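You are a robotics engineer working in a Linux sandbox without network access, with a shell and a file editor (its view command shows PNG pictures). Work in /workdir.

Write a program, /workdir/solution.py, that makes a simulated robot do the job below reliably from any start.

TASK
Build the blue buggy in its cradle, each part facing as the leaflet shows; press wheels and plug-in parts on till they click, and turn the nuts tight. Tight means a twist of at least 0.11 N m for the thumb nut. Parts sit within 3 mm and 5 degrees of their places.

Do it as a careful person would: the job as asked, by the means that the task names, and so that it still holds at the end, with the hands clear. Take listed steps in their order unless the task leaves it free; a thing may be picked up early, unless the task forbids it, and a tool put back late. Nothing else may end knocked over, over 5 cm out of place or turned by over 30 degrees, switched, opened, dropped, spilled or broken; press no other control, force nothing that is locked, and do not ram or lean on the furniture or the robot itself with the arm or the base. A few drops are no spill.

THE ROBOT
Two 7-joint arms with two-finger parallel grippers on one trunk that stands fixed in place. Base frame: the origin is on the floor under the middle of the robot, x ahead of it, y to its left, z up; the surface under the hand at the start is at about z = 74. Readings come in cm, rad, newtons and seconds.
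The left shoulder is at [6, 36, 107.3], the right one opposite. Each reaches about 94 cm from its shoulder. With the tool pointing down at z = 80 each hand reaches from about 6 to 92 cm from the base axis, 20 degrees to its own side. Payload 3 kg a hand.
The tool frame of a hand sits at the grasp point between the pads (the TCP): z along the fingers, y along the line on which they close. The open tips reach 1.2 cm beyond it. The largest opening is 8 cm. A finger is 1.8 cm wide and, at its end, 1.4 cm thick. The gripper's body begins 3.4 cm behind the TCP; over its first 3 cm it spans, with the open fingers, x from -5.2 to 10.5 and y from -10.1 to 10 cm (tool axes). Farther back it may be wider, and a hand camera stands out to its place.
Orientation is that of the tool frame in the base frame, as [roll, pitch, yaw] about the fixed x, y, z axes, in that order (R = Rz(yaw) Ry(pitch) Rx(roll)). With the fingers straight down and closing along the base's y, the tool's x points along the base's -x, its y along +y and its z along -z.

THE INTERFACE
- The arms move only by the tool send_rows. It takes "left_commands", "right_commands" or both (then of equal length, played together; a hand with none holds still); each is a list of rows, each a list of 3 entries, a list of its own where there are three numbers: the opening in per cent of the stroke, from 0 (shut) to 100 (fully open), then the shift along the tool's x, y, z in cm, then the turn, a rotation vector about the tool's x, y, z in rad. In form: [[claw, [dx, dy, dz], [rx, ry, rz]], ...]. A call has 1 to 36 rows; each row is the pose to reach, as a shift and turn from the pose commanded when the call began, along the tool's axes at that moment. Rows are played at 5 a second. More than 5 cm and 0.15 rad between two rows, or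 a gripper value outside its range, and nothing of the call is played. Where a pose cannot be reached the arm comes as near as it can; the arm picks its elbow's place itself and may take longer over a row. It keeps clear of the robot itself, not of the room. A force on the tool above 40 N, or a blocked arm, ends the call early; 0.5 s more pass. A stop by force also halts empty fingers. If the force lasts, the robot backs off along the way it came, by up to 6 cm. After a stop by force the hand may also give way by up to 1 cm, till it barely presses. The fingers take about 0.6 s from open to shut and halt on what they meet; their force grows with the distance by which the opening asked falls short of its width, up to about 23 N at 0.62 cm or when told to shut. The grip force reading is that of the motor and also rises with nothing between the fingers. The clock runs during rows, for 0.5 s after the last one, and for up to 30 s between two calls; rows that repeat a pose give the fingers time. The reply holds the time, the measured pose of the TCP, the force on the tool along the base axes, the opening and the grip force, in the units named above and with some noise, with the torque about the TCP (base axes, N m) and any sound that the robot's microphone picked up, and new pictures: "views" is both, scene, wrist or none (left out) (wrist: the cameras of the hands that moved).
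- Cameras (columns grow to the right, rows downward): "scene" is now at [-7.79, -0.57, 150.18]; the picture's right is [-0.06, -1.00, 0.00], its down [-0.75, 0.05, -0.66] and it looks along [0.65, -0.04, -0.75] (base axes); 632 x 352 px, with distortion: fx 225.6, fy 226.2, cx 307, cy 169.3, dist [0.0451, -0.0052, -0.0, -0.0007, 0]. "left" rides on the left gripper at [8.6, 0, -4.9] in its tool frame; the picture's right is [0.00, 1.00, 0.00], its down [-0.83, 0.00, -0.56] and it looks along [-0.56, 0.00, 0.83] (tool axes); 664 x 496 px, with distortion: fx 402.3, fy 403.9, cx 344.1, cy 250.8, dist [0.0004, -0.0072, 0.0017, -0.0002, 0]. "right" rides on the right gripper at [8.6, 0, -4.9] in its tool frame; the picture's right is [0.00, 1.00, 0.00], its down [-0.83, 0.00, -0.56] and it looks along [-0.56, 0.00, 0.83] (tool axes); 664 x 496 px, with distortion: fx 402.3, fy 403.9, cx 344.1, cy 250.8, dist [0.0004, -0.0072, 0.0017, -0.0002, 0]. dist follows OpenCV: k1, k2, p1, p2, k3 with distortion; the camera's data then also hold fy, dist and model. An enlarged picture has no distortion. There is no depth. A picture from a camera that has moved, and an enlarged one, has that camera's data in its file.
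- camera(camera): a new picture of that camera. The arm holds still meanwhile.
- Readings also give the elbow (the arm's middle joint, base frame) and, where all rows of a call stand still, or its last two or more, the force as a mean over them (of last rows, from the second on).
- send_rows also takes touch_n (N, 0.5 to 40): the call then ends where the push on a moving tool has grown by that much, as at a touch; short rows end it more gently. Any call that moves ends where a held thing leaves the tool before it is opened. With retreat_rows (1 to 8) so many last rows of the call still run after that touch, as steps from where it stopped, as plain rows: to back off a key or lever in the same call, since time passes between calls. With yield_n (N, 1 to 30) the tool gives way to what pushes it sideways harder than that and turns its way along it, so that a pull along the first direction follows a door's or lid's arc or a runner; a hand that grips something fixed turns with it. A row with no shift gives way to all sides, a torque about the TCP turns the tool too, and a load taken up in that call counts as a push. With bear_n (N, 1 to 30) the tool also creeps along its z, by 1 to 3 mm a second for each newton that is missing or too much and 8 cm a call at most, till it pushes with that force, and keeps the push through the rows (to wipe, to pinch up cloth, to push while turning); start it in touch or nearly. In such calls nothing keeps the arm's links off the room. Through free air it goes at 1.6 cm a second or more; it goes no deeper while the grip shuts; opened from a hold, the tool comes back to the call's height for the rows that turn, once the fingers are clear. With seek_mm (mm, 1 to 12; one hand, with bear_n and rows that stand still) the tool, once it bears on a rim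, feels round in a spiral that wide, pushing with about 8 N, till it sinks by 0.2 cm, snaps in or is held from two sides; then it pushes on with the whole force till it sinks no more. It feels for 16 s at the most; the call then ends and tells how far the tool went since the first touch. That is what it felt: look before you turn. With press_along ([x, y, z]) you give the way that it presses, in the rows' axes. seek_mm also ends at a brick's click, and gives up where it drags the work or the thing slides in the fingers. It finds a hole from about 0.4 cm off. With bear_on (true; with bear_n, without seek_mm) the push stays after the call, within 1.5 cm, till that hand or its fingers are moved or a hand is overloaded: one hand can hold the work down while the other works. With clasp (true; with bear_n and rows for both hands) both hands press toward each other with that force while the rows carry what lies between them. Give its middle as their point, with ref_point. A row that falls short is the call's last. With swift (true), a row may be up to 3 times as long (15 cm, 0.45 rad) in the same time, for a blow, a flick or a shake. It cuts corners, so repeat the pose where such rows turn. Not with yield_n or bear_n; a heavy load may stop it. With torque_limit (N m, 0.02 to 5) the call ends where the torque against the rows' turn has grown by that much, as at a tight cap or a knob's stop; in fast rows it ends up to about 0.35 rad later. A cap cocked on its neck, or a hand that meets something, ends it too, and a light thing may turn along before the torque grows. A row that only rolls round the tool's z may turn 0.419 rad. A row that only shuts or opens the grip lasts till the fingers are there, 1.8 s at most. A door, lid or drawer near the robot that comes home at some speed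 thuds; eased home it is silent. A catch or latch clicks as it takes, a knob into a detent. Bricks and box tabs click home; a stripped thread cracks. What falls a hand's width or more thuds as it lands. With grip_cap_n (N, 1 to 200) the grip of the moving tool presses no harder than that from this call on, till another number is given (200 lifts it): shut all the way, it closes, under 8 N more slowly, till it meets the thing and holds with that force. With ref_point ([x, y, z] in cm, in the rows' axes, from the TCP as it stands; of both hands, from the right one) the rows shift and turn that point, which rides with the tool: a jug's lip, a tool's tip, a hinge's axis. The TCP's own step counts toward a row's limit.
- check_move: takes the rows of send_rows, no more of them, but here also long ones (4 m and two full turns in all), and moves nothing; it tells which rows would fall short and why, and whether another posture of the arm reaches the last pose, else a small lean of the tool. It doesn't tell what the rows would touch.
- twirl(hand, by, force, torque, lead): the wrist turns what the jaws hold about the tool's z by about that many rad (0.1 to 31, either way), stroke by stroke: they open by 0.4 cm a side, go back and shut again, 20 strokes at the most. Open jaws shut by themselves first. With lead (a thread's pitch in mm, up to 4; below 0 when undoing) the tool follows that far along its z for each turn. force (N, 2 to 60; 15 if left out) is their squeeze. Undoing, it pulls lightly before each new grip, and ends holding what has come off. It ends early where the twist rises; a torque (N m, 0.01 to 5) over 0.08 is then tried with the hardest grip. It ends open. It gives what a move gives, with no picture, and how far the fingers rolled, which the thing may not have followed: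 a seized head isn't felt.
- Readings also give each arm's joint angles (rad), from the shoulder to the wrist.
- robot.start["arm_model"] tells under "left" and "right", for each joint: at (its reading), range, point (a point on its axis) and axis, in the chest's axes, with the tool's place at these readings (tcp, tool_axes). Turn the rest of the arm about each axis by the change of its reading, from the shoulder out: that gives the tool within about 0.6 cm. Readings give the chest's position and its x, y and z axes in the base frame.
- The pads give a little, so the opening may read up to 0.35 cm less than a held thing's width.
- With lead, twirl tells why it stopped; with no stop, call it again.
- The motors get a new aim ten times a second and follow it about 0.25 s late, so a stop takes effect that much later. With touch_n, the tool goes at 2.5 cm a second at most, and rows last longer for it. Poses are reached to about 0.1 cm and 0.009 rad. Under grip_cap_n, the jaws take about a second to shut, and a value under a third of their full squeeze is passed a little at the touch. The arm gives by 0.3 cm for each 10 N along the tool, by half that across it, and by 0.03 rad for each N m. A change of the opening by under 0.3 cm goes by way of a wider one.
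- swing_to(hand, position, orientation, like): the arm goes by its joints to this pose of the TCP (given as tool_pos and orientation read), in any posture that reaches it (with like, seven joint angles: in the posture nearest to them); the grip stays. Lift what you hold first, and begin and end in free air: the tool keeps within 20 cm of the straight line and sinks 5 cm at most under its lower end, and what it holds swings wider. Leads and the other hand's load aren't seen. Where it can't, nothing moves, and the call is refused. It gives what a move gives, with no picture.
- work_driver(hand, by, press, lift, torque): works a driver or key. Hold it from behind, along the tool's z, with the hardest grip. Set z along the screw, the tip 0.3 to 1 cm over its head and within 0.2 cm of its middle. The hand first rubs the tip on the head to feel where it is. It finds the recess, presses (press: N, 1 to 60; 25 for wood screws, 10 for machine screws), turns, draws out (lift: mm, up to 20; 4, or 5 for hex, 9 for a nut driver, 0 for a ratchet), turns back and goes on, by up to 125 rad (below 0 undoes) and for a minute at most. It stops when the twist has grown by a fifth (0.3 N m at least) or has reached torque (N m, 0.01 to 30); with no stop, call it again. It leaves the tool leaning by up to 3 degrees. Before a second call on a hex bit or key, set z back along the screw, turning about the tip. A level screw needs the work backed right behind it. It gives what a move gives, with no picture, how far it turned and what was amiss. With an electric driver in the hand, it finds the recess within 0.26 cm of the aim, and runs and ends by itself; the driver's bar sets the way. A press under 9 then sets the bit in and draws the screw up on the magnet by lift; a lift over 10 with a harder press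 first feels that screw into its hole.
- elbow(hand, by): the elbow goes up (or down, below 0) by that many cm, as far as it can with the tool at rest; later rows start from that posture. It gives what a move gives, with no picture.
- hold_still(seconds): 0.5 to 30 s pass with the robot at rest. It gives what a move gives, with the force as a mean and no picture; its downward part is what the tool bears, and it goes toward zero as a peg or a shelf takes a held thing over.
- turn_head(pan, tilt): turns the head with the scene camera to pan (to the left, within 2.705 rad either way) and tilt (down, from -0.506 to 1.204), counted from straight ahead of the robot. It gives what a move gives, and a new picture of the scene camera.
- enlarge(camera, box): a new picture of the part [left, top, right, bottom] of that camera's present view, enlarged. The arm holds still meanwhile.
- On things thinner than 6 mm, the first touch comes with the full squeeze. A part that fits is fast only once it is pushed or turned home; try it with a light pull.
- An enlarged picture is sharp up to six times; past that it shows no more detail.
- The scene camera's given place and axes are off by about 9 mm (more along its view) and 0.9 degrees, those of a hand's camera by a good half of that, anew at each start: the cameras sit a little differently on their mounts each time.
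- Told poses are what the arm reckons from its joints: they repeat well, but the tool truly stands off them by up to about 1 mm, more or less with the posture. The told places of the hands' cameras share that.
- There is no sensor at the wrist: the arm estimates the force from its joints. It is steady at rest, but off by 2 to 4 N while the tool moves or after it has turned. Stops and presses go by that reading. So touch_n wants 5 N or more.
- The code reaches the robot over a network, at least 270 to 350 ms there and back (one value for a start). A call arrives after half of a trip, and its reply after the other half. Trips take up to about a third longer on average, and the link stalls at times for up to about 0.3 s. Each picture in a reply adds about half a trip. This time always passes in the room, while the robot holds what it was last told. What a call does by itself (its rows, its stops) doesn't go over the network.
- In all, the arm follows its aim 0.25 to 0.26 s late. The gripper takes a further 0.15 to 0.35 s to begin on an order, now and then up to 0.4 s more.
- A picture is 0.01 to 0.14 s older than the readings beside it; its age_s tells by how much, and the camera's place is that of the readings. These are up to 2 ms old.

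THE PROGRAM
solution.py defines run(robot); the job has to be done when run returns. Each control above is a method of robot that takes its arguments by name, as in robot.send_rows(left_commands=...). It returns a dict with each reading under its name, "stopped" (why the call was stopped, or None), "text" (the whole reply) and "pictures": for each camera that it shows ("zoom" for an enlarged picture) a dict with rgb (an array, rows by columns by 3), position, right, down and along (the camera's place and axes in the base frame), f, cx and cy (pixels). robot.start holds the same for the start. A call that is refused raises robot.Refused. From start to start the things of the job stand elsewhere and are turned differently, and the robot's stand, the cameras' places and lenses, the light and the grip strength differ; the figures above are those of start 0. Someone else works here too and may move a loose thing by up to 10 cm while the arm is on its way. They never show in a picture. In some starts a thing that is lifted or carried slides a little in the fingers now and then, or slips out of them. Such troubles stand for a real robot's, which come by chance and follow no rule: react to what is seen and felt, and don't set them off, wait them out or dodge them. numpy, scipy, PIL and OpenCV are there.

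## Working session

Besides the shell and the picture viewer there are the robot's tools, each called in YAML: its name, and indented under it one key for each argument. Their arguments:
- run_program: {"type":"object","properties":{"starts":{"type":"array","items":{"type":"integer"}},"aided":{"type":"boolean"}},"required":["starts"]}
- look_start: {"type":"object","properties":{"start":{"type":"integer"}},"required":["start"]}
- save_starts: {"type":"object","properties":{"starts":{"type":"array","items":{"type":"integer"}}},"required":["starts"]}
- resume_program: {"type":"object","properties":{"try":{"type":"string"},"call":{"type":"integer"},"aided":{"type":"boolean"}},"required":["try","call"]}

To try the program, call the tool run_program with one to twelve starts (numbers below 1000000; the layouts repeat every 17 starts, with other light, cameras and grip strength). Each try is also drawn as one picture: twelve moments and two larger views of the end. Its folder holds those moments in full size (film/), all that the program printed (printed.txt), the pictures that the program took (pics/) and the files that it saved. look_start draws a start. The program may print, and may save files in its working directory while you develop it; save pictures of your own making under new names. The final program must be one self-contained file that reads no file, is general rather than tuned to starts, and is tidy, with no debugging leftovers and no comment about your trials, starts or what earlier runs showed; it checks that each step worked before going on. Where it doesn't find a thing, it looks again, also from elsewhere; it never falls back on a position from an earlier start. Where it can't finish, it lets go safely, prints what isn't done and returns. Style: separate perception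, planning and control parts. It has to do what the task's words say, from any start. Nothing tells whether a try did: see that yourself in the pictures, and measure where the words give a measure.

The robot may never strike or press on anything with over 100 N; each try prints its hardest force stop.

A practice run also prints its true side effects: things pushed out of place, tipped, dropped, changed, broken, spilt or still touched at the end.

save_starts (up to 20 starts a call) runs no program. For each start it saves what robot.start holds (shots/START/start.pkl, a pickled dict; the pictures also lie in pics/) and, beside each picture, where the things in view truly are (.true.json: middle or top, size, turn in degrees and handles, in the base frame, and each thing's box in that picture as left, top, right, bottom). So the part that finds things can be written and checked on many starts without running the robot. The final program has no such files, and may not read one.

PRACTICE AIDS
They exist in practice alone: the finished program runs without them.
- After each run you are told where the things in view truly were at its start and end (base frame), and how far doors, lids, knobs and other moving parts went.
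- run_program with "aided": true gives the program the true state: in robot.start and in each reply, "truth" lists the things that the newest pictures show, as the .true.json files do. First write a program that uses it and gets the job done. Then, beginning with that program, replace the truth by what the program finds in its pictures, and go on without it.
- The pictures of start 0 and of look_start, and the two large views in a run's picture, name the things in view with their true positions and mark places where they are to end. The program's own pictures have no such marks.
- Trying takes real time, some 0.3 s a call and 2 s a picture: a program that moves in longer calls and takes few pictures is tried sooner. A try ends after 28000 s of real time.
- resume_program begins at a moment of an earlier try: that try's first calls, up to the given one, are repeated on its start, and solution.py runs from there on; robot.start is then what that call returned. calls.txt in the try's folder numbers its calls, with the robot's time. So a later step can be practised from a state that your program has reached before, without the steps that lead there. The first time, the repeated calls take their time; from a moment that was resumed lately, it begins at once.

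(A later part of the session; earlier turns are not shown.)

run_program:
  starts: [32,49,17,20]
  aided: true

```text
start 32: the program ran to its end; ended at 1778 s after 693 calls; force stops 0; side effects: none; picture: runs/019_start32/film.png
truly, at the start (base frame, cm): drive motor middle [41.6, 14.4, 76.9], turned 5.0 degrees; drive motor middle [41.6, -12.3, 76.9], turned 175.0 degrees; buggy battery middle [47.6, 34.5, 77.4], turned 98.0 degrees; deck spacer middle [30.7, 12.6, 75.9], turned 92.0 degrees; deck spacer middle [53.5, 38.8, 75.9], turned 61.0 degrees; deck spacer middle [62.1, 18.9, 77.7], turned 3.0 degrees; deck spacer middle [31.9, 8.7, 75.9], turned -175.0 degrees; upper deck middle [56.1, -14.2, 77.4], turned -90.0 degrees; drive wheel middle [46.1, 22.0, 76.5], turned 130.0 degrees; drive wheel middle [33.9, -32.3, 76.5], turned 75.0 degrees; thumb nut middle [63.3, 10.7, 76.4], turned -128.0 degrees; thumb nut middle [70.8, 35.3, 74.6], turned 34.0 degrees; thumb nut middle [47.6, 13.3, 76.4], turned 73.0 degrees; thumb nut middle [41.1, 8.6, 76.4], turned -1.0 degrees; computer board middle [63.4, -30.3, 76.8], turned 70.0 degrees; driver board middle [47.3, -26.0, 76.9], turned 149.0 degrees
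truly, at the end (base frame, cm): drive motor middle [47.2, -3.1, 79.5], turned 99.0 degrees; deck spacer middle [53.8, -2.6, 80.3], turned -26.0 degrees; upper deck middle [48.0, 1.0, 82.2], turned -90.0 degrees; drive wheel middle [45.1, -4.6, 79.5], turned -180.0 degrees; drive wheel middle [45.2, 6.6, 79.5], turned 0.0 degrees; thumb nut middle [42.1, -2.6, 83.2], turned -114.0 degrees; thumb nut middle [53.8, 4.6, 83.2], turned -67.0 degrees; thumb nut middle [42.2, 4.6, 83.2], turned 72.0 degrees; thumb nut middle [53.7, -2.6, 83.2], turned -173.0 degrees; computer board middle [49.0, 1.0, 84.1], turned -90.0 degrees; driver board middle [48.6, 1.0, 85.7], turned -90.0 degrees; range finder middle [42.1, 1.1, 84.0], turned -89.0 degrees; light bar middle [52.3, 14.5, 76.6], turned -180.0 degrees; light bar middle [41.8, 18.4, 76.3], turned 72.0 degrees
Stopped: the left hand fell 0.9 cm short (None).
Not fitted: 2 x strip.

start 49: the program ran to its end; ended at 533 s after 249 calls; force stops 0; side effects: none; picture: runs/019_start49/film.png
truly, at the start (base frame, cm): drive motor middle [41.6, 14.4, 76.9], turned 5.0 degrees; drive motor middle [41.6, -12.4, 76.9], turned 175.0 degrees; buggy battery middle [47.6, 34.5, 77.4], turned 98.0 degrees; deck spacer middle [30.7, 12.6, 75.9], turned 92.0 degrees; deck spacer middle [53.5, 38.8, 75.9], turned 61.0 degrees; deck spacer middle [62.1, 18.9, 77.7], turned 3.0 degrees; deck spacer middle [31.9, 8.7, 75.9], turned -175.0 degrees; upper deck middle [56.1, -14.2, 77.4], turned -90.0 degrees; drive wheel middle [46.1, 22.0, 76.5], turned 130.0 degrees; drive wheel middle [33.9, -32.3, 76.5], turned 75.0 degrees; thumb nut middle [63.3, 10.7, 76.4], turned -128.0 degrees; thumb nut middle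 [70.8, 35.3, 74.6], turned 34.0 degrees; thumb nut middle [47.6, 13.3, 76.4], turned 73.0 degrees; thumb nut middle [41.1, 8.6, 76.4], turned -1.0 degrees; computer board middle [63.4, -30.3, 76.8], turned 70.0 degrees; driver board middle [47.3, -26.0, 76.9], turned 149.0 degrees
truly, at the end (base frame, cm): drive motor middle [47.6, 5.3, 79.9], turned 180.0 degrees; drive motor middle [47.6, -3.0, 79.9], turned -1.0 degrees; buggy battery middle [47.6, 34.5, 77.4], turned 98.0 degrees; deck spacer middle [30.7, 12.6, 75.9], turned 92.0 degrees; deck spacer middle [53.5, 38.8, 75.9], turned 61.0 degrees; deck spacer middle [62.1, 18.9, 77.7], turned 3.0 degrees; deck spacer middle [31.9, 8.7, 75.9], turned -175.0 degrees; upper deck middle [56.1, -14.2, 77.4], turned -90.0 degrees; drive wheel middle [46.1, 22.0, 76.5], turned 130.0 degrees; drive wheel middle [33.9, -32.3, 76.5], turned 75.0 degrees; thumb nut middle [63.3, 10.7, 76.4], turned -128.0 degrees; thumb nut middle [70.8, 35.3, 74.6], turned 34.0 degrees; thumb nut middle [47.6, 13.3, 76.4], turned 73.0 degrees; thumb nut middle [41.1, 8.6, 76.4], turned -2.0 degrees; computer board middle [63.4, -30.3, 76.8], turned 70.0 degrees; driver board middle [47.3, -26.0, 76.9], turned 149.0 degrees
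Stopped: no hand can get at the motor.
Not fitted: 2 x motor, 1 x battery, 4 x spacer, 1 x deck, 4 x nut, 2 x wheel, 1 x computer, 1 x driver, 1 x sensor, 2 x strip.

start 17: the program ran to its end; ended at 732 s after 354 calls; force stops 0; side effects: none; picture: runs/019_start17/film.png
truly, at the start (base frame, cm): drive motor middle [51.6, 14.4, 76.9], turned 5.0 degrees; drive motor middle [51.6, -12.3, 76.9], turned 175.0 degrees; buggy battery middle [45.0, 6.1, 77.4], turned 163.0 degrees; deck spacer middle [62.5, 34.9, 77.7], turned 143.0 degrees; deck spacer middle [68.9, -6.2, 77.7], turned 107.0 degrees; deck spacer middle [41.5, 28.0, 75.9], turned 170.0 degrees; deck spacer middle [44.4, 25.8, 77.7], turned -173.0 degrees; upper deck middle [65.0, -14.0, 77.4], turned -90.0 degrees; drive wheel middle [78.9, 33.1, 74.7], turned 90.0 degrees; drive wheel middle [60.5, -35.0, 75.3], turned -146.0 degrees; thumb nut middle [53.4, 19.8, 76.4], turned 65.0 degrees; thumb nut middle [59.0, 33.5, 76.4], turned 174.0 degrees; thumb nut middle [58.1, 24.1, 76.4], turned -110.0 degrees; thumb nut middle [45.7, 17.4, 76.4], turned -11.0 degrees; computer board middle [46.3, -4.5, 76.8], turned 160.0 degrees; driver board middle [45.8, -22.9, 76.9], turned 83.0 degrees
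truly, at the end (base frame, cm): drive motor middle [57.4, -3.2, 79.5], turned 100.0 degrees; deck spacer middle [63.9, -2.6, 80.3], turned 82.0 degrees; deck spacer middle [52.3, -2.7, 80.3], turned -155.0 degrees; deck spacer middle [52.2, 4.5, 80.3], turned 171.0 degrees; upper deck middle [58.1, 0.9, 82.2], turned -89.0 degrees; drive wheel middle [55.2, 6.5, 79.5], turned 1.0 degrees; drive wheel middle [55.4, -4.7, 79.5], turned -178.0 degrees; thumb nut middle [53.4, 19.8, 76.4], turned 65.0 degrees; thumb nut middle [59.0, 33.5, 76.4], turned 174.0 degrees; thumb nut middle [58.1, 24.1, 76.4], turned -110.0 degrees; thumb nut middle [45.7, 17.4, 76.4], turned -11.0 degrees; computer board middle [59.1, 0.9, 84.2], turned -89.0 degrees; driver board middle [58.7, 0.9, 85.7], turned -89.0 degrees; range finder middle [52.2, 0.9, 84.1], turned -89.0 degrees; light bar middle [58.1, -3.3, 83.4], turned 91.0 degrees; light bar middle [58.0, 5.1, 83.4], turned 90.0 degrees
Not fitted: 4 x nut.

start 20: the program ran to its end; ended at 717 s after 339 calls; force stops 0; side effects: none; picture: runs/019_start20/film.png
truly, at the start (base frame, cm): drive motor middle [36.6, 9.4, 76.9], turned 5.0 degrees; drive motor middle [36.6, -17.3, 76.9], turned 175.0 degrees; buggy battery middle [56.0, 16.5, 77.4], turned -141.0 degrees; deck spacer middle [27.3, 17.9, 75.9], turned -33.0 degrees; deck spacer middle [62.3, 20.9, 75.9], turned -125.0 degrees; deck spacer middle [54.8, 32.0, 75.9], turned 144.0 degrees; deck spacer middle [58.4, -9.7, 77.7], turned -27.0 degrees; upper deck middle [38.3, -37.1, 77.4], turned -178.0 degrees; drive wheel middle [40.3, 31.1, 75.6], turned 70.0 degrees; drive wheel middle [48.7, -15.9, 76.5], turned -123.0 degrees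; thumb nut middle [48.3, 16.5, 76.4], turned -29.0 degrees; thumb nut middle [32.5, 31.8, 74.6], turned 74.0 degrees; thumb nut middle [47.5, 20.8, 76.4], turned -164.0 degrees; thumb nut middle [65.7, 25.1, 74.6], turned -150.0 degrees; computer board middle [43.7, -23.7, 76.8], turned -82.0 degrees; driver board middle [62.5, -33.5, 75.1], turned -174.0 degrees
truly, at the end (base frame, cm): drive motor middle [42.3, -8.1, 79.5], turned 99.0 degrees; deck spacer middle [48.8, -7.6, 80.3], turned -160.0 degrees; deck spacer middle [37.2, -0.4, 80.3], turned 0.0 degrees; upper deck middle [43.0, -4.0, 82.2], turned -90.0 degrees; drive wheel middle [40.1, 1.6, 79.5], turned 0.0 degrees; drive wheel middle [40.2, -9.6, 79.5], turned 0.0 degrees; thumb nut middle [48.3, 16.5, 76.4], turned -29.0 degrees; thumb nut middle [32.5, 31.8, 74.6], turned 74.0 degrees; thumb nut middle [47.5, 20.8, 76.4], turned -164.0 degrees; thumb nut middle [65.7, 25.1, 74.6], turned -150.0 degrees; computer board middle [44.0, -4.0, 84.2], turned -90.0 degrees; driver board middle [43.6, -4.0, 85.7], turned -90.0 degrees; range finder middle [37.1, -4.0, 84.1], turned -90.0 degrees; light bar middle [43.0, 0.2, 83.4], turned 90.0 degrees; light bar middle [43.0, -8.2, 83.4], turned 90.0 degrees
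Not fitted: 4 x nut.
```

```bash
cd /workdir; python dev/lg.py 19 17 20; python dev/lg.py 19 32 | head -50; head -40 runs/019_start49/log.txt | cut -c1-260
```

```text
== 17 L0
58 136s send_rows stopped in row 8 (left hand): it sank and bears again, or is held from two sides F [-1.3, 2.0, 1.0]
58 136s SEEK [0.23 -0.07 -0.89] [-0.4 -0.3 -1.3] stopped in row 8 (left hand): it sank and bears again, or is held from two sides; the comma
70 156s held [1.44 0.01 0.12] [0.3 -2.3 -1. ] q [0.65 0.86] err [-0.24 0.05 0.08]
82 177s confirm False spacer [62.4 35.2 77.7] [180 0 -177] q0.79 err[-0.1 0.32 -0.05] [0. 0. 0.] [0. 0. 0.] q [0.13 0.89]
82 177s TROUBLE the spacer does not lie as it did
93 199s examine spacer [62.4 34.9 77.6] [0 0 -15] q0.99 err[-0.07 0. -0.13] 2 moved 0.33 0.00
193 388s confirm True wheel [78.9 33.5 74.7] [0 0 136] q0.84 err[-0.03 0.43 -0.05] [0.08 0.1 0. ] [0. -0.1 -0. ] q [0.49 1.05]
194 392s TROUBLE the left hand fell 0.8 cm short row 9
206 415s examine wheel [78.9 33.2 74.5] [0 0 142] q1.01 err[-0.1 -0.03 -0.17] 2 moved 0.39 0.00
258 531s swing_to stopped (right hand): the held thing left the tool heard: thud F [-3.2, -5.3, -2.7]
258 531s TROUBLE the sensor slipped from the fingers
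292 604s TROUBLE the left hand fell 0.8 cm short row 9
304 627s examine strip [60.4 40.1 74.6] [0 0 -76] q0.91 2 moved 0.47 0.00
312 644s held [0.24 0.02 -0.16] [-0. -2.4 0.2] q [0.92 1. ]
319 658s PLAN strip [69.1 3.1 76.4] [0 0 -176] q0.90 | l lean0 w1.1 c1.4 | l lean0 w1.1 c0.6 SPOT 4s
328 679s held [0.05 0.05 -0. ] [0.4 2.7 -0.1] q [0.67 0.72]
344 712s held [0.23 0.02 -0.26] [-0.1 2.7 0.1] q [0.85 0.96]
346 715s held [0.07 -0.05 -0.03] [0. -3.4 0. ] q [0.72 0.79]
354 732s END real 952s cpu 91s
== 20 L3
226 459s PLAN sensor [47.6 -39.7 74.7] [-165 90 105] q0.98 | r lean0 w4.4 c1.4 | r lean0 w4.4 c0.7 SPOT 5s
235 488s held [0.14 0.06 -0.16] [-0.6 2.9 -0.3] q [0.97 1.02]
243 505s PLAN sensor [49.3 -15.9 76.5] [-178 90 -88] q0.90 | r lean22 w4.4 c1.8 | l lean34 w1.5 c1.5 [-5.7 0. ] HANDOVER 4s
252 526s held [-0.06 0.03 -0.15] [-0.1 3.3 -0.1] q [0.64 0.73]
283 592s PLAN strip [45. 3.7 76.5] [0 0 -159] q0.91 | l lean45 w1.1 c2.3 | l lean45 w1.1 c1.7 SPOT 8s
286 605s confirm False strip [45. 3.7 76.5] [0 0 -159] q0.91 [0. 0. 0.] [0. 0. 0.] q [-0.1 0.46]
286 605s TROUBLE the strip does not lie as it did
294 621s forgot strip [45. 3.7 76.5] [0 0 -159] q0.00
305 644s held [-1.08 0. 0.55] [-0. 35.3 0. ] q [0.71 0.8 ]
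305 644s TROUBLE the strip has slid too far in the fingers
310 652s held [1.28 0.08 -0.67] [0.1 42.1 0.2] q [0.58 0.99]
320 674s forgot strip [51. 8. 76.6] [23 0 0] q0.00
337 712s seated strip [0.01 -0.02 -0.14] [-3.1 0.1 0.4] q1.06
339 717s END real 895s cpu 95s
== 32 L15
88 188s held [0.11 0.02 -0.25] [0.3 0.4 0. ] q [0.88 0.93] err [0.05 -0.07 0.03]
162 322s TROUBLE the nut slipped from the fingers
205 506s swing_to stopped (left hand): the held thing left the tool F [0.9, -1.7, 0.6]
205 506s TROUBLE the nut slipped from the fingers
271 786s PLAN nut [41.1 8.5 76.3] [0 0 89] q1.01 | r lean23 w2.0 c0.8 | r lean23 w2.0 c0.8 SPOT 3s
387 1120s swing_to stopped (right hand): the held thing left the tool heard: thud F [-4.9, 0.3, -1.0]
387 1120s TROUBLE the sensor slipped from the fingers
401 1150s PLAN sensor [51.3 -7.7 77.1] [0 0 -114] q1.01 | r lean56 w1.5 c4.3 | r lean56 w1.5 c2.1 [-5.7 0. ] 1s
425 1198s held [0.18 0.02 -0.29] [0. -0.2 -0.1] q [0.94 1.06]
427 1201s held [-2.6 0.05 1.33] [-0. -31.6 0. ] q [0.65 0.73]
429 1204s held [0.7 -0.05 0.69] [0. -0.6 0.4] q [0.64 0.88]
431 1207s held [-1.8 0.03 1.29] [0.2 -41.3 -0.1] q [0.79 0.9 ]
432 1210s TROUBLE the left hand fell 0.9 cm short (None)
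434 1214s REFUSED swing_to it found no way there; nothing moved
434 1214s TROUBLE swing_to was refused: it found no way there; nothing moved
438 1221s held [-0.35 -0.01 0.3 ] [-0.2 1. 0.1] q [0.85 0.94]
455 1256s examine strip [37.5 11.1 76.5] [0 0 -63] q-0.07 2 moved 2.50 0.70
475 1295s PLAN strip [65.9 37.8 74.5] [0 0 -95] q0.92 | l lean0 w1.1 c0.1 | l lean0 w1.1 c0.0 SPOT 13s
484 1327s held [0.26 -0.01 -0.26] [-0.2 3.4 0.9] q [0.61 0.69]
492 1345s PLAN strip [52.5 14.1 76.5] [0 0 -88] q1.01 | l lean0 w1.1 c0.0 | l lean0 w1.1 c0.0 SPOT 7s
509 1382s PLAN strip [52.3 14.5 76.5] [0 0 90] q1.03 | l lean0 w1.1 c0.0 | l lean0 w1.1 c0.0 SPOT 7s
526 1418s PLAN strip [52.3 14.5 76.5] [0 0 90] q1.02 | l lean0 w1.1 c0.0 | l lean0 w1.1 c0.0 SPOT 7s
543 1455s PLAN strip [52.3 14.4 76.5] [0 0 91] q1.03 | l lean0 w1.1 c0.0 | l lean0 w1.1 c0.0 SPOT 7s
552 1476s held [1.26 0.04 1.83] [0.4 31.1 0.7] q [0.4 0.74]
553 1477s send_rows stopped in row 1 (left hand): the held thing left the tool F [-0.3, 1.0, -1.2]
560 1490s examine strip [52.3 14.5 76.5] [0 0 91] q1.02 2 moved 2.51 0.02
560 1490s PLAN strip [52.3 14.5 76.5] [0 0 91] q1.02 | l lean0 w1.1 c0.0 | l lean0 w1.1 c0.0 SPOT 6s
577 1526s PLAN strip [52.3 14.5 76.5] [0 0 91] q1.03 | l lean0 w1.1 c0.0 | l lean0 w1.1 c0.0 SPOT 6s
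594 1563s PLAN strip [52.3 14.4 76.5] [0 0 90] q1.05 | l lean0 w1.1 c0.0 | l lean0 w1.1 c0.0 SPOT 6s
611 1599s examine strip [52.2 14.4 76.5] [0 0 91] q1.04 2 moved 0.38 0.01
611 1599s PLAN strip [52.2 14.4 76.5] [0 0 91] q1.04 | l lean0 w1.1 c0.0 | l lean0 w1.1 c0.0 SPOT 7s
628 1637s PLAN strip [52.3 14.4 76.5] [0 0 -89] q1.03 | l lean0 w1.1 c0.0 | l lean0 w1.1 c0.0 SPOT 7s
645 1674s PLAN strip [52.3 14.4 76.5] [0 0 90] q1.03 | l lean0 w1.1 c0.0 | l lean0 w1.1 c0.0 SPOT 7s
662 1710s PLAN strip [52.3 14.4 76.5] [0 0 -90] q1.02 | l lean0 w1.1 c0.0 | l lean0 w1.1 c0.0 SPOT 7s
679 1748s PLAN strip [52.3 14.5 76.5] [0 0 90] q1.03 | l lean0 w1.1 c0.0 | l lean0 w1.1 c0.0 SPOT 7s
692 1778s END real 2737s cpu 202s
30 49s found spacer [62.2 18.8 77.6] [0 0 109] q0.61 err[0.08 -0.06 -0.06]
30 49s stock: missing [] chassis [48.04 0.95 78.42]
30 49s PLAN motor [41.6 14.3 76.8] [0 0 0] q0.93 | r lean0 w1.9 c1.1 | r lean0 w1.9 c0.3 [-0.7 3.58] 2s
33 87s confirm True motor [41.6 14.3 76.8] [0 0 0] q0.93 err[0.02 -0.06 -0.08] [0.06 -0.01 0.01] [-0. -0. 0.1] q [0.93 0.92]
35 92s gap 1.8 23.0
38 95s held [0.03 -0.01 -0.01] [-0. -0.1 0. ] q [0.87 0.88] err [-0.03 0.02 -0.05]
38 95s buggy 0.72 [-0.03 0.04 0.07] [0. 0. 0.]
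40 97s held [-0.01 0.05 -0.05] [-0. -0. 0.2] q [0.78 0.8 ] err [0.02 0.04 -0.06]
40 97s buggy 0.67 [-0.04 0.05 0.07] [-0. 0.1 -0. ]
41 101s send_rows stopped in row 10 (right hand): TOUCH F [-0.5, -1.1, 1.6]
42 105s send_rows stopped in row 8 (right hand): it sank and bears again, or is held from two sides F [0.4, -0.9, 1.5]
42 105s SEEK [0. -0.18 -0.57] [0.2 -1.3 0.3] stopped in row 8 (right hand): it sank and bears again, or is held from two sides; the commanded pose is now the measured one
42 105s push True [0.05 -0.07 0.06] [0.2 -1.7 0.1] dF [1.1 -2.2 2. ]
45 108s buggy 0.70 [0. 0.12 0.06] [-0. 0.1 -0.4]
45 108s seated motor [0.05 -0.02 0.46] [-2.1 -1.5 0.4] q0.94
51 118s buggy 0.79 [0.08 0.08 0.02] [-0. -0. -0.4]
51 118s seated motor [0.21 0.03 0.33] [-1. -4.9 0.9] q0.92
51 118s TROUBLE the motor does not sit in its place
57 132s stock: missing [] chassis [48.09 1.01 78.32]
61 139s examine motor [47.6 5.2 79.7] [0 -5 0] q0.95 err[0.01 0.02 -0.17] 2 moved 0.02 0.02
61 139s PLAN motor [41.6 -12.5 76.8] [180 0 -1] q0.85 | l lean0 w1.9 c1.2 | l lean0 w1.9 c0.3 [-0.7 -3.58] 1s
66 152s confirm True motor [41.7 -12.4 76.8] [180 0 0] q0.85 err[0.06 -0.1 -0.09] [0.01 0.05 0.03] [0. -0. 0.8] q [0.97 1.03]
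68 157s gap 1.8 23.0
71 160s held [0.02 -0.03 -0.05] [0. -0.1 -0.1] q [0.93 0.89] err [0. -0.05 0.01]
71 160s buggy 0.73 [-0.01 0.07 0.06] [0. 0.1 -0.4]
73 163s held [-0.01 -0.03 -0.05] [0. 0.1 -0.2] q [0.82 0.79] err [0.02 -0.08 -0.01]
73 163s buggy 0.64 [0. 0.06 0.12] [0. 0.1 -0.4]
74 165s send_rows stopped in row 5 (left hand): TOUCH F [-0.3, 0.9, -0.8]
75 168s send_rows stopped in row 8 (left hand): it sank and bears again, or is held from two sides F [1.2, -1.0, 1.4]
75 168s SEEK [-0.04 -0.12 -1.44] [-0.1 -1.8 0.2] stopped in row 8 (left hand): it sank and bears again, or is held from two sides; the commanded pose is now the measured one
75 168s push True [-0.01 -0.09 0.06] [-0.3 -1.8 0. ] dF [1.2 -2.7 1.9]
78 172s buggy 0.72 [-0.05 0.08 0.1 ] [0. 0.1 -1. ]
78 172s seated motor [0.26 0.05 0.27] [0.5 -0.4 -0. ] q0.96
84 182s buggy 0.84 [0.01 0.09 0.05] [0. 0. -0.9]
84 182s seated motor [0.31 0.04 0.4 ] [0.4 -7.1 0.3] q0.96
84 182s TROUBLE the motor does not sit in its place
90 196s stock: missing [] chassis [48.02 1.03 78.36]
94 203s examine motor [47.5 -3.1 79.9] [-180 -7 -1] q0.99 err[-0.06 -0.07 -0.02] 2 moved 0.04 0.01
94 203s PLAN None | - | - SPOT 3s
94 203s TROUBLE no hand can get at the motor
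```

View /workdir/runs/019_start17/film.png

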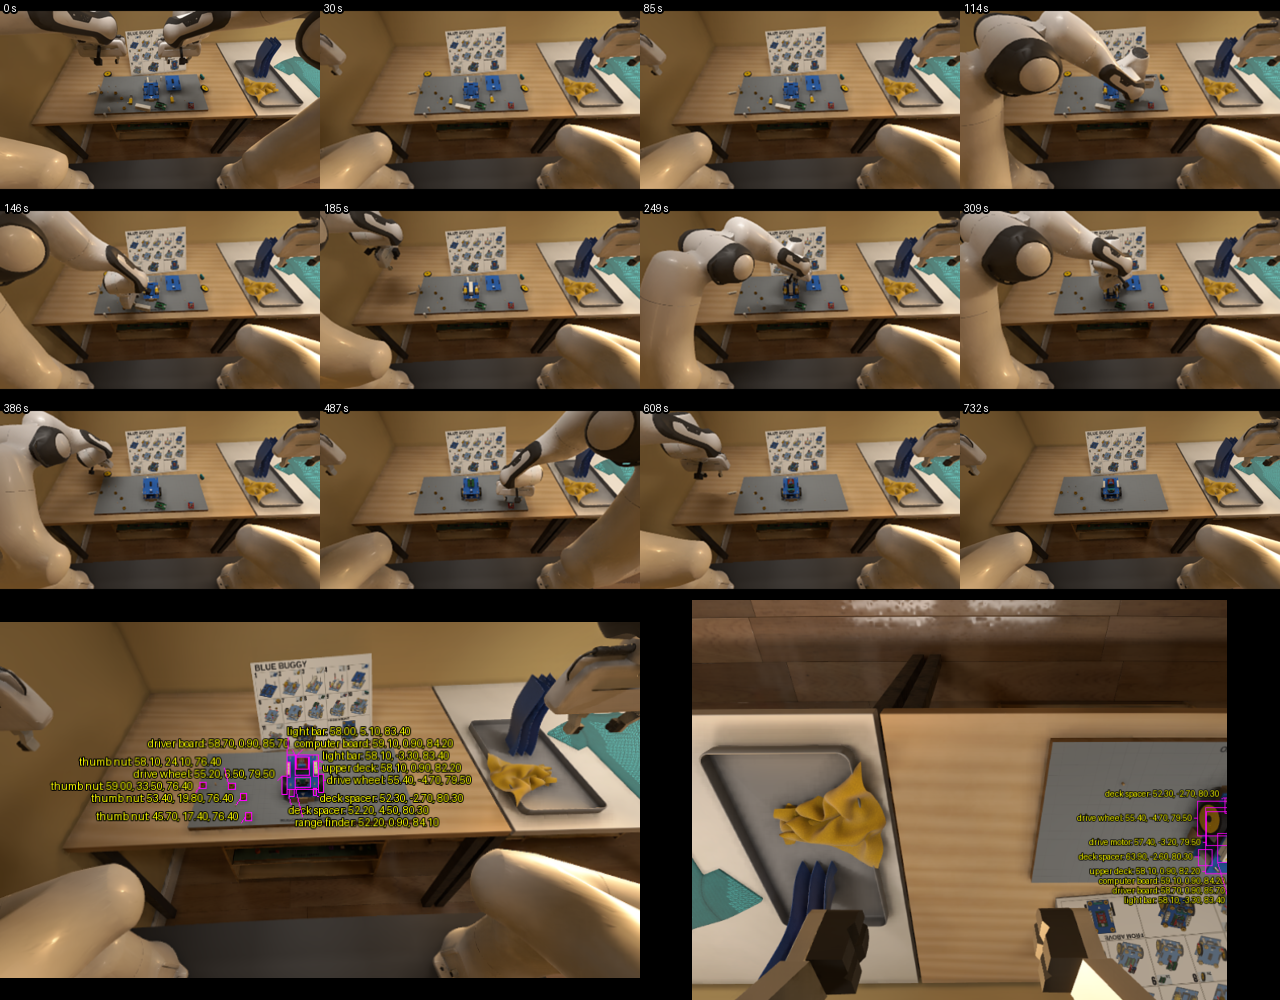

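```bash
cd /workdir && awk '$1>=415 && $1<=495' runs/019_start32/log.txt | cut -c1-170; cat dev/t25.py; rm -f dev/v.png; python dev/t25.py 3 0.62 19,32,425,427,429,431,438,484
```

```text
415 1177s buggy 0.81 [-0.01 0.06 0.09] [0.1 -0. -0.4]
415 1177s seated sensor [-0.01 -0.01 -0.04] [0.8 0. 1.4] q1.00
415 1177s PLAN strip [55.9 29.6 76.4] [0 0 124] q0.91 | l lean11 w5.6 c0.4 | l lean11 w5.6 c0.8 [0. -4.2] 1s
419 1187s confirm True strip [56. 29.7 76.4] [0 0 124] q0.91 [0.07 0.11 0.02] [0. -0. 0.3] q [0.94 0.96]
421 1192s gap 5.55 28.2
425 1198s held [0.18 0.02 -0.29] [0. -0.2 -0.1] q [0.94 1.06]
425 1198s buggy 0.79 [0.1 0.08 0.09] [0.2 0. -0.2]
427 1201s held [-2.6 0.05 1.33] [-0. -31.6 0. ] q [0.65 0.73]
427 1201s buggy 0.76 [0.12 0.07 0.09] [0.2 -0.1 -0.3]
429 1204s held [0.7 -0.05 0.69] [0. -0.6 0.4] q [0.64 0.88]
429 1204s buggy 0.78 [0.09 0.08 0.04] [0.2 -0.1 -0.2]
431 1207s held [-1.8 0.03 1.29] [0.2 -41.3 -0.1] q [0.79 0.9 ]
431 1207s buggy 0.78 [0.11 0.06 0.06] [0.2 -0. -0.2]
432 1210s TROUBLE the left hand fell 0.9 cm short (None)
434 1214s REFUSED swing_to it found no way there; nothing moved
434 1214s TROUBLE swing_to was refused: it found no way there; nothing moved
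438 1221s held [-0.35 -0.01 0.3 ] [-0.2 1. 0.1] q [0.85 0.94]
448 1241s stock: missing [] chassis [48.04 0.98 78.38]
455 1256s examine strip [37.5 11.1 76.5] [0 0 -63] q-0.07 2 moved 2.50 0.70
471 1282s found strip [41.7 18.3 76.2] [-90 0 162] q0.86
471 1282s stock: missing [] chassis [48.04 0.98 78.38]
475 1295s examine strip [41.8 18.3 76.3] [-90 0 162] q0.96 2 moved 0.11 0.01
475 1295s PLAN strip [65.9 37.8 74.5] [0 0 -95] q0.92 | l lean0 w1.1 c0.1 | l lean0 w1.1 c0.0 SPOT 13s
478 1314s confirm True strip [65.8 37.8 74.5] [0 0 -95] q0.92 [-0.06 0.03 0.01] [0. 0. -0.2] q [0.59 0.78]
480 1319s gap 1.05 27.5
484 1327s held [0.26 -0.01 -0.26] [-0.2 3.4 0.9] q [0.61 0.69]
492 1345s examine strip [52.5 14.1 76.5] [0 0 -88] q1.01 2 moved 0.15 0.06
492 1345s PLAN strip [52.5 14.1 76.5] [0 0 -88] q1.01 | l lean0 w1.1 c0.0 | l lean0 w1.1 c0.0 SPOT 7s
495 1355s confirm True strip [52.5 14. 76.5] [0 0 -88] q1.01 [-0. -0.07 0.01] [-0. -0. 0.4] q [1.01 0.99]
exec(open('/workdir/dev/lib.py').read())
ims=[]
for a in sys.argv[3:]:
    run,k,*ns=map(int,a.split(',')); R=rec(run,k)
    for n in ns:
        b=state(R,min(n+1,len(R)-1)); restore(b,R,n,min(n+1,len(R)-1)); v=view(b,R,n); h=b.hands[R[n][1]['camera']]
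        im=draw(v,b.world.buggy+b.world.loose+([h.load] if h.kind else [])); cv2.putText(im,'%d:%d'%(k,n),(5,20),0,0.6,(0,255,255),2); ims.append(im)
mont(ims,int(sys.argv[1]),'/workdir/dev/v.png',float(sys.argv[2]))
```

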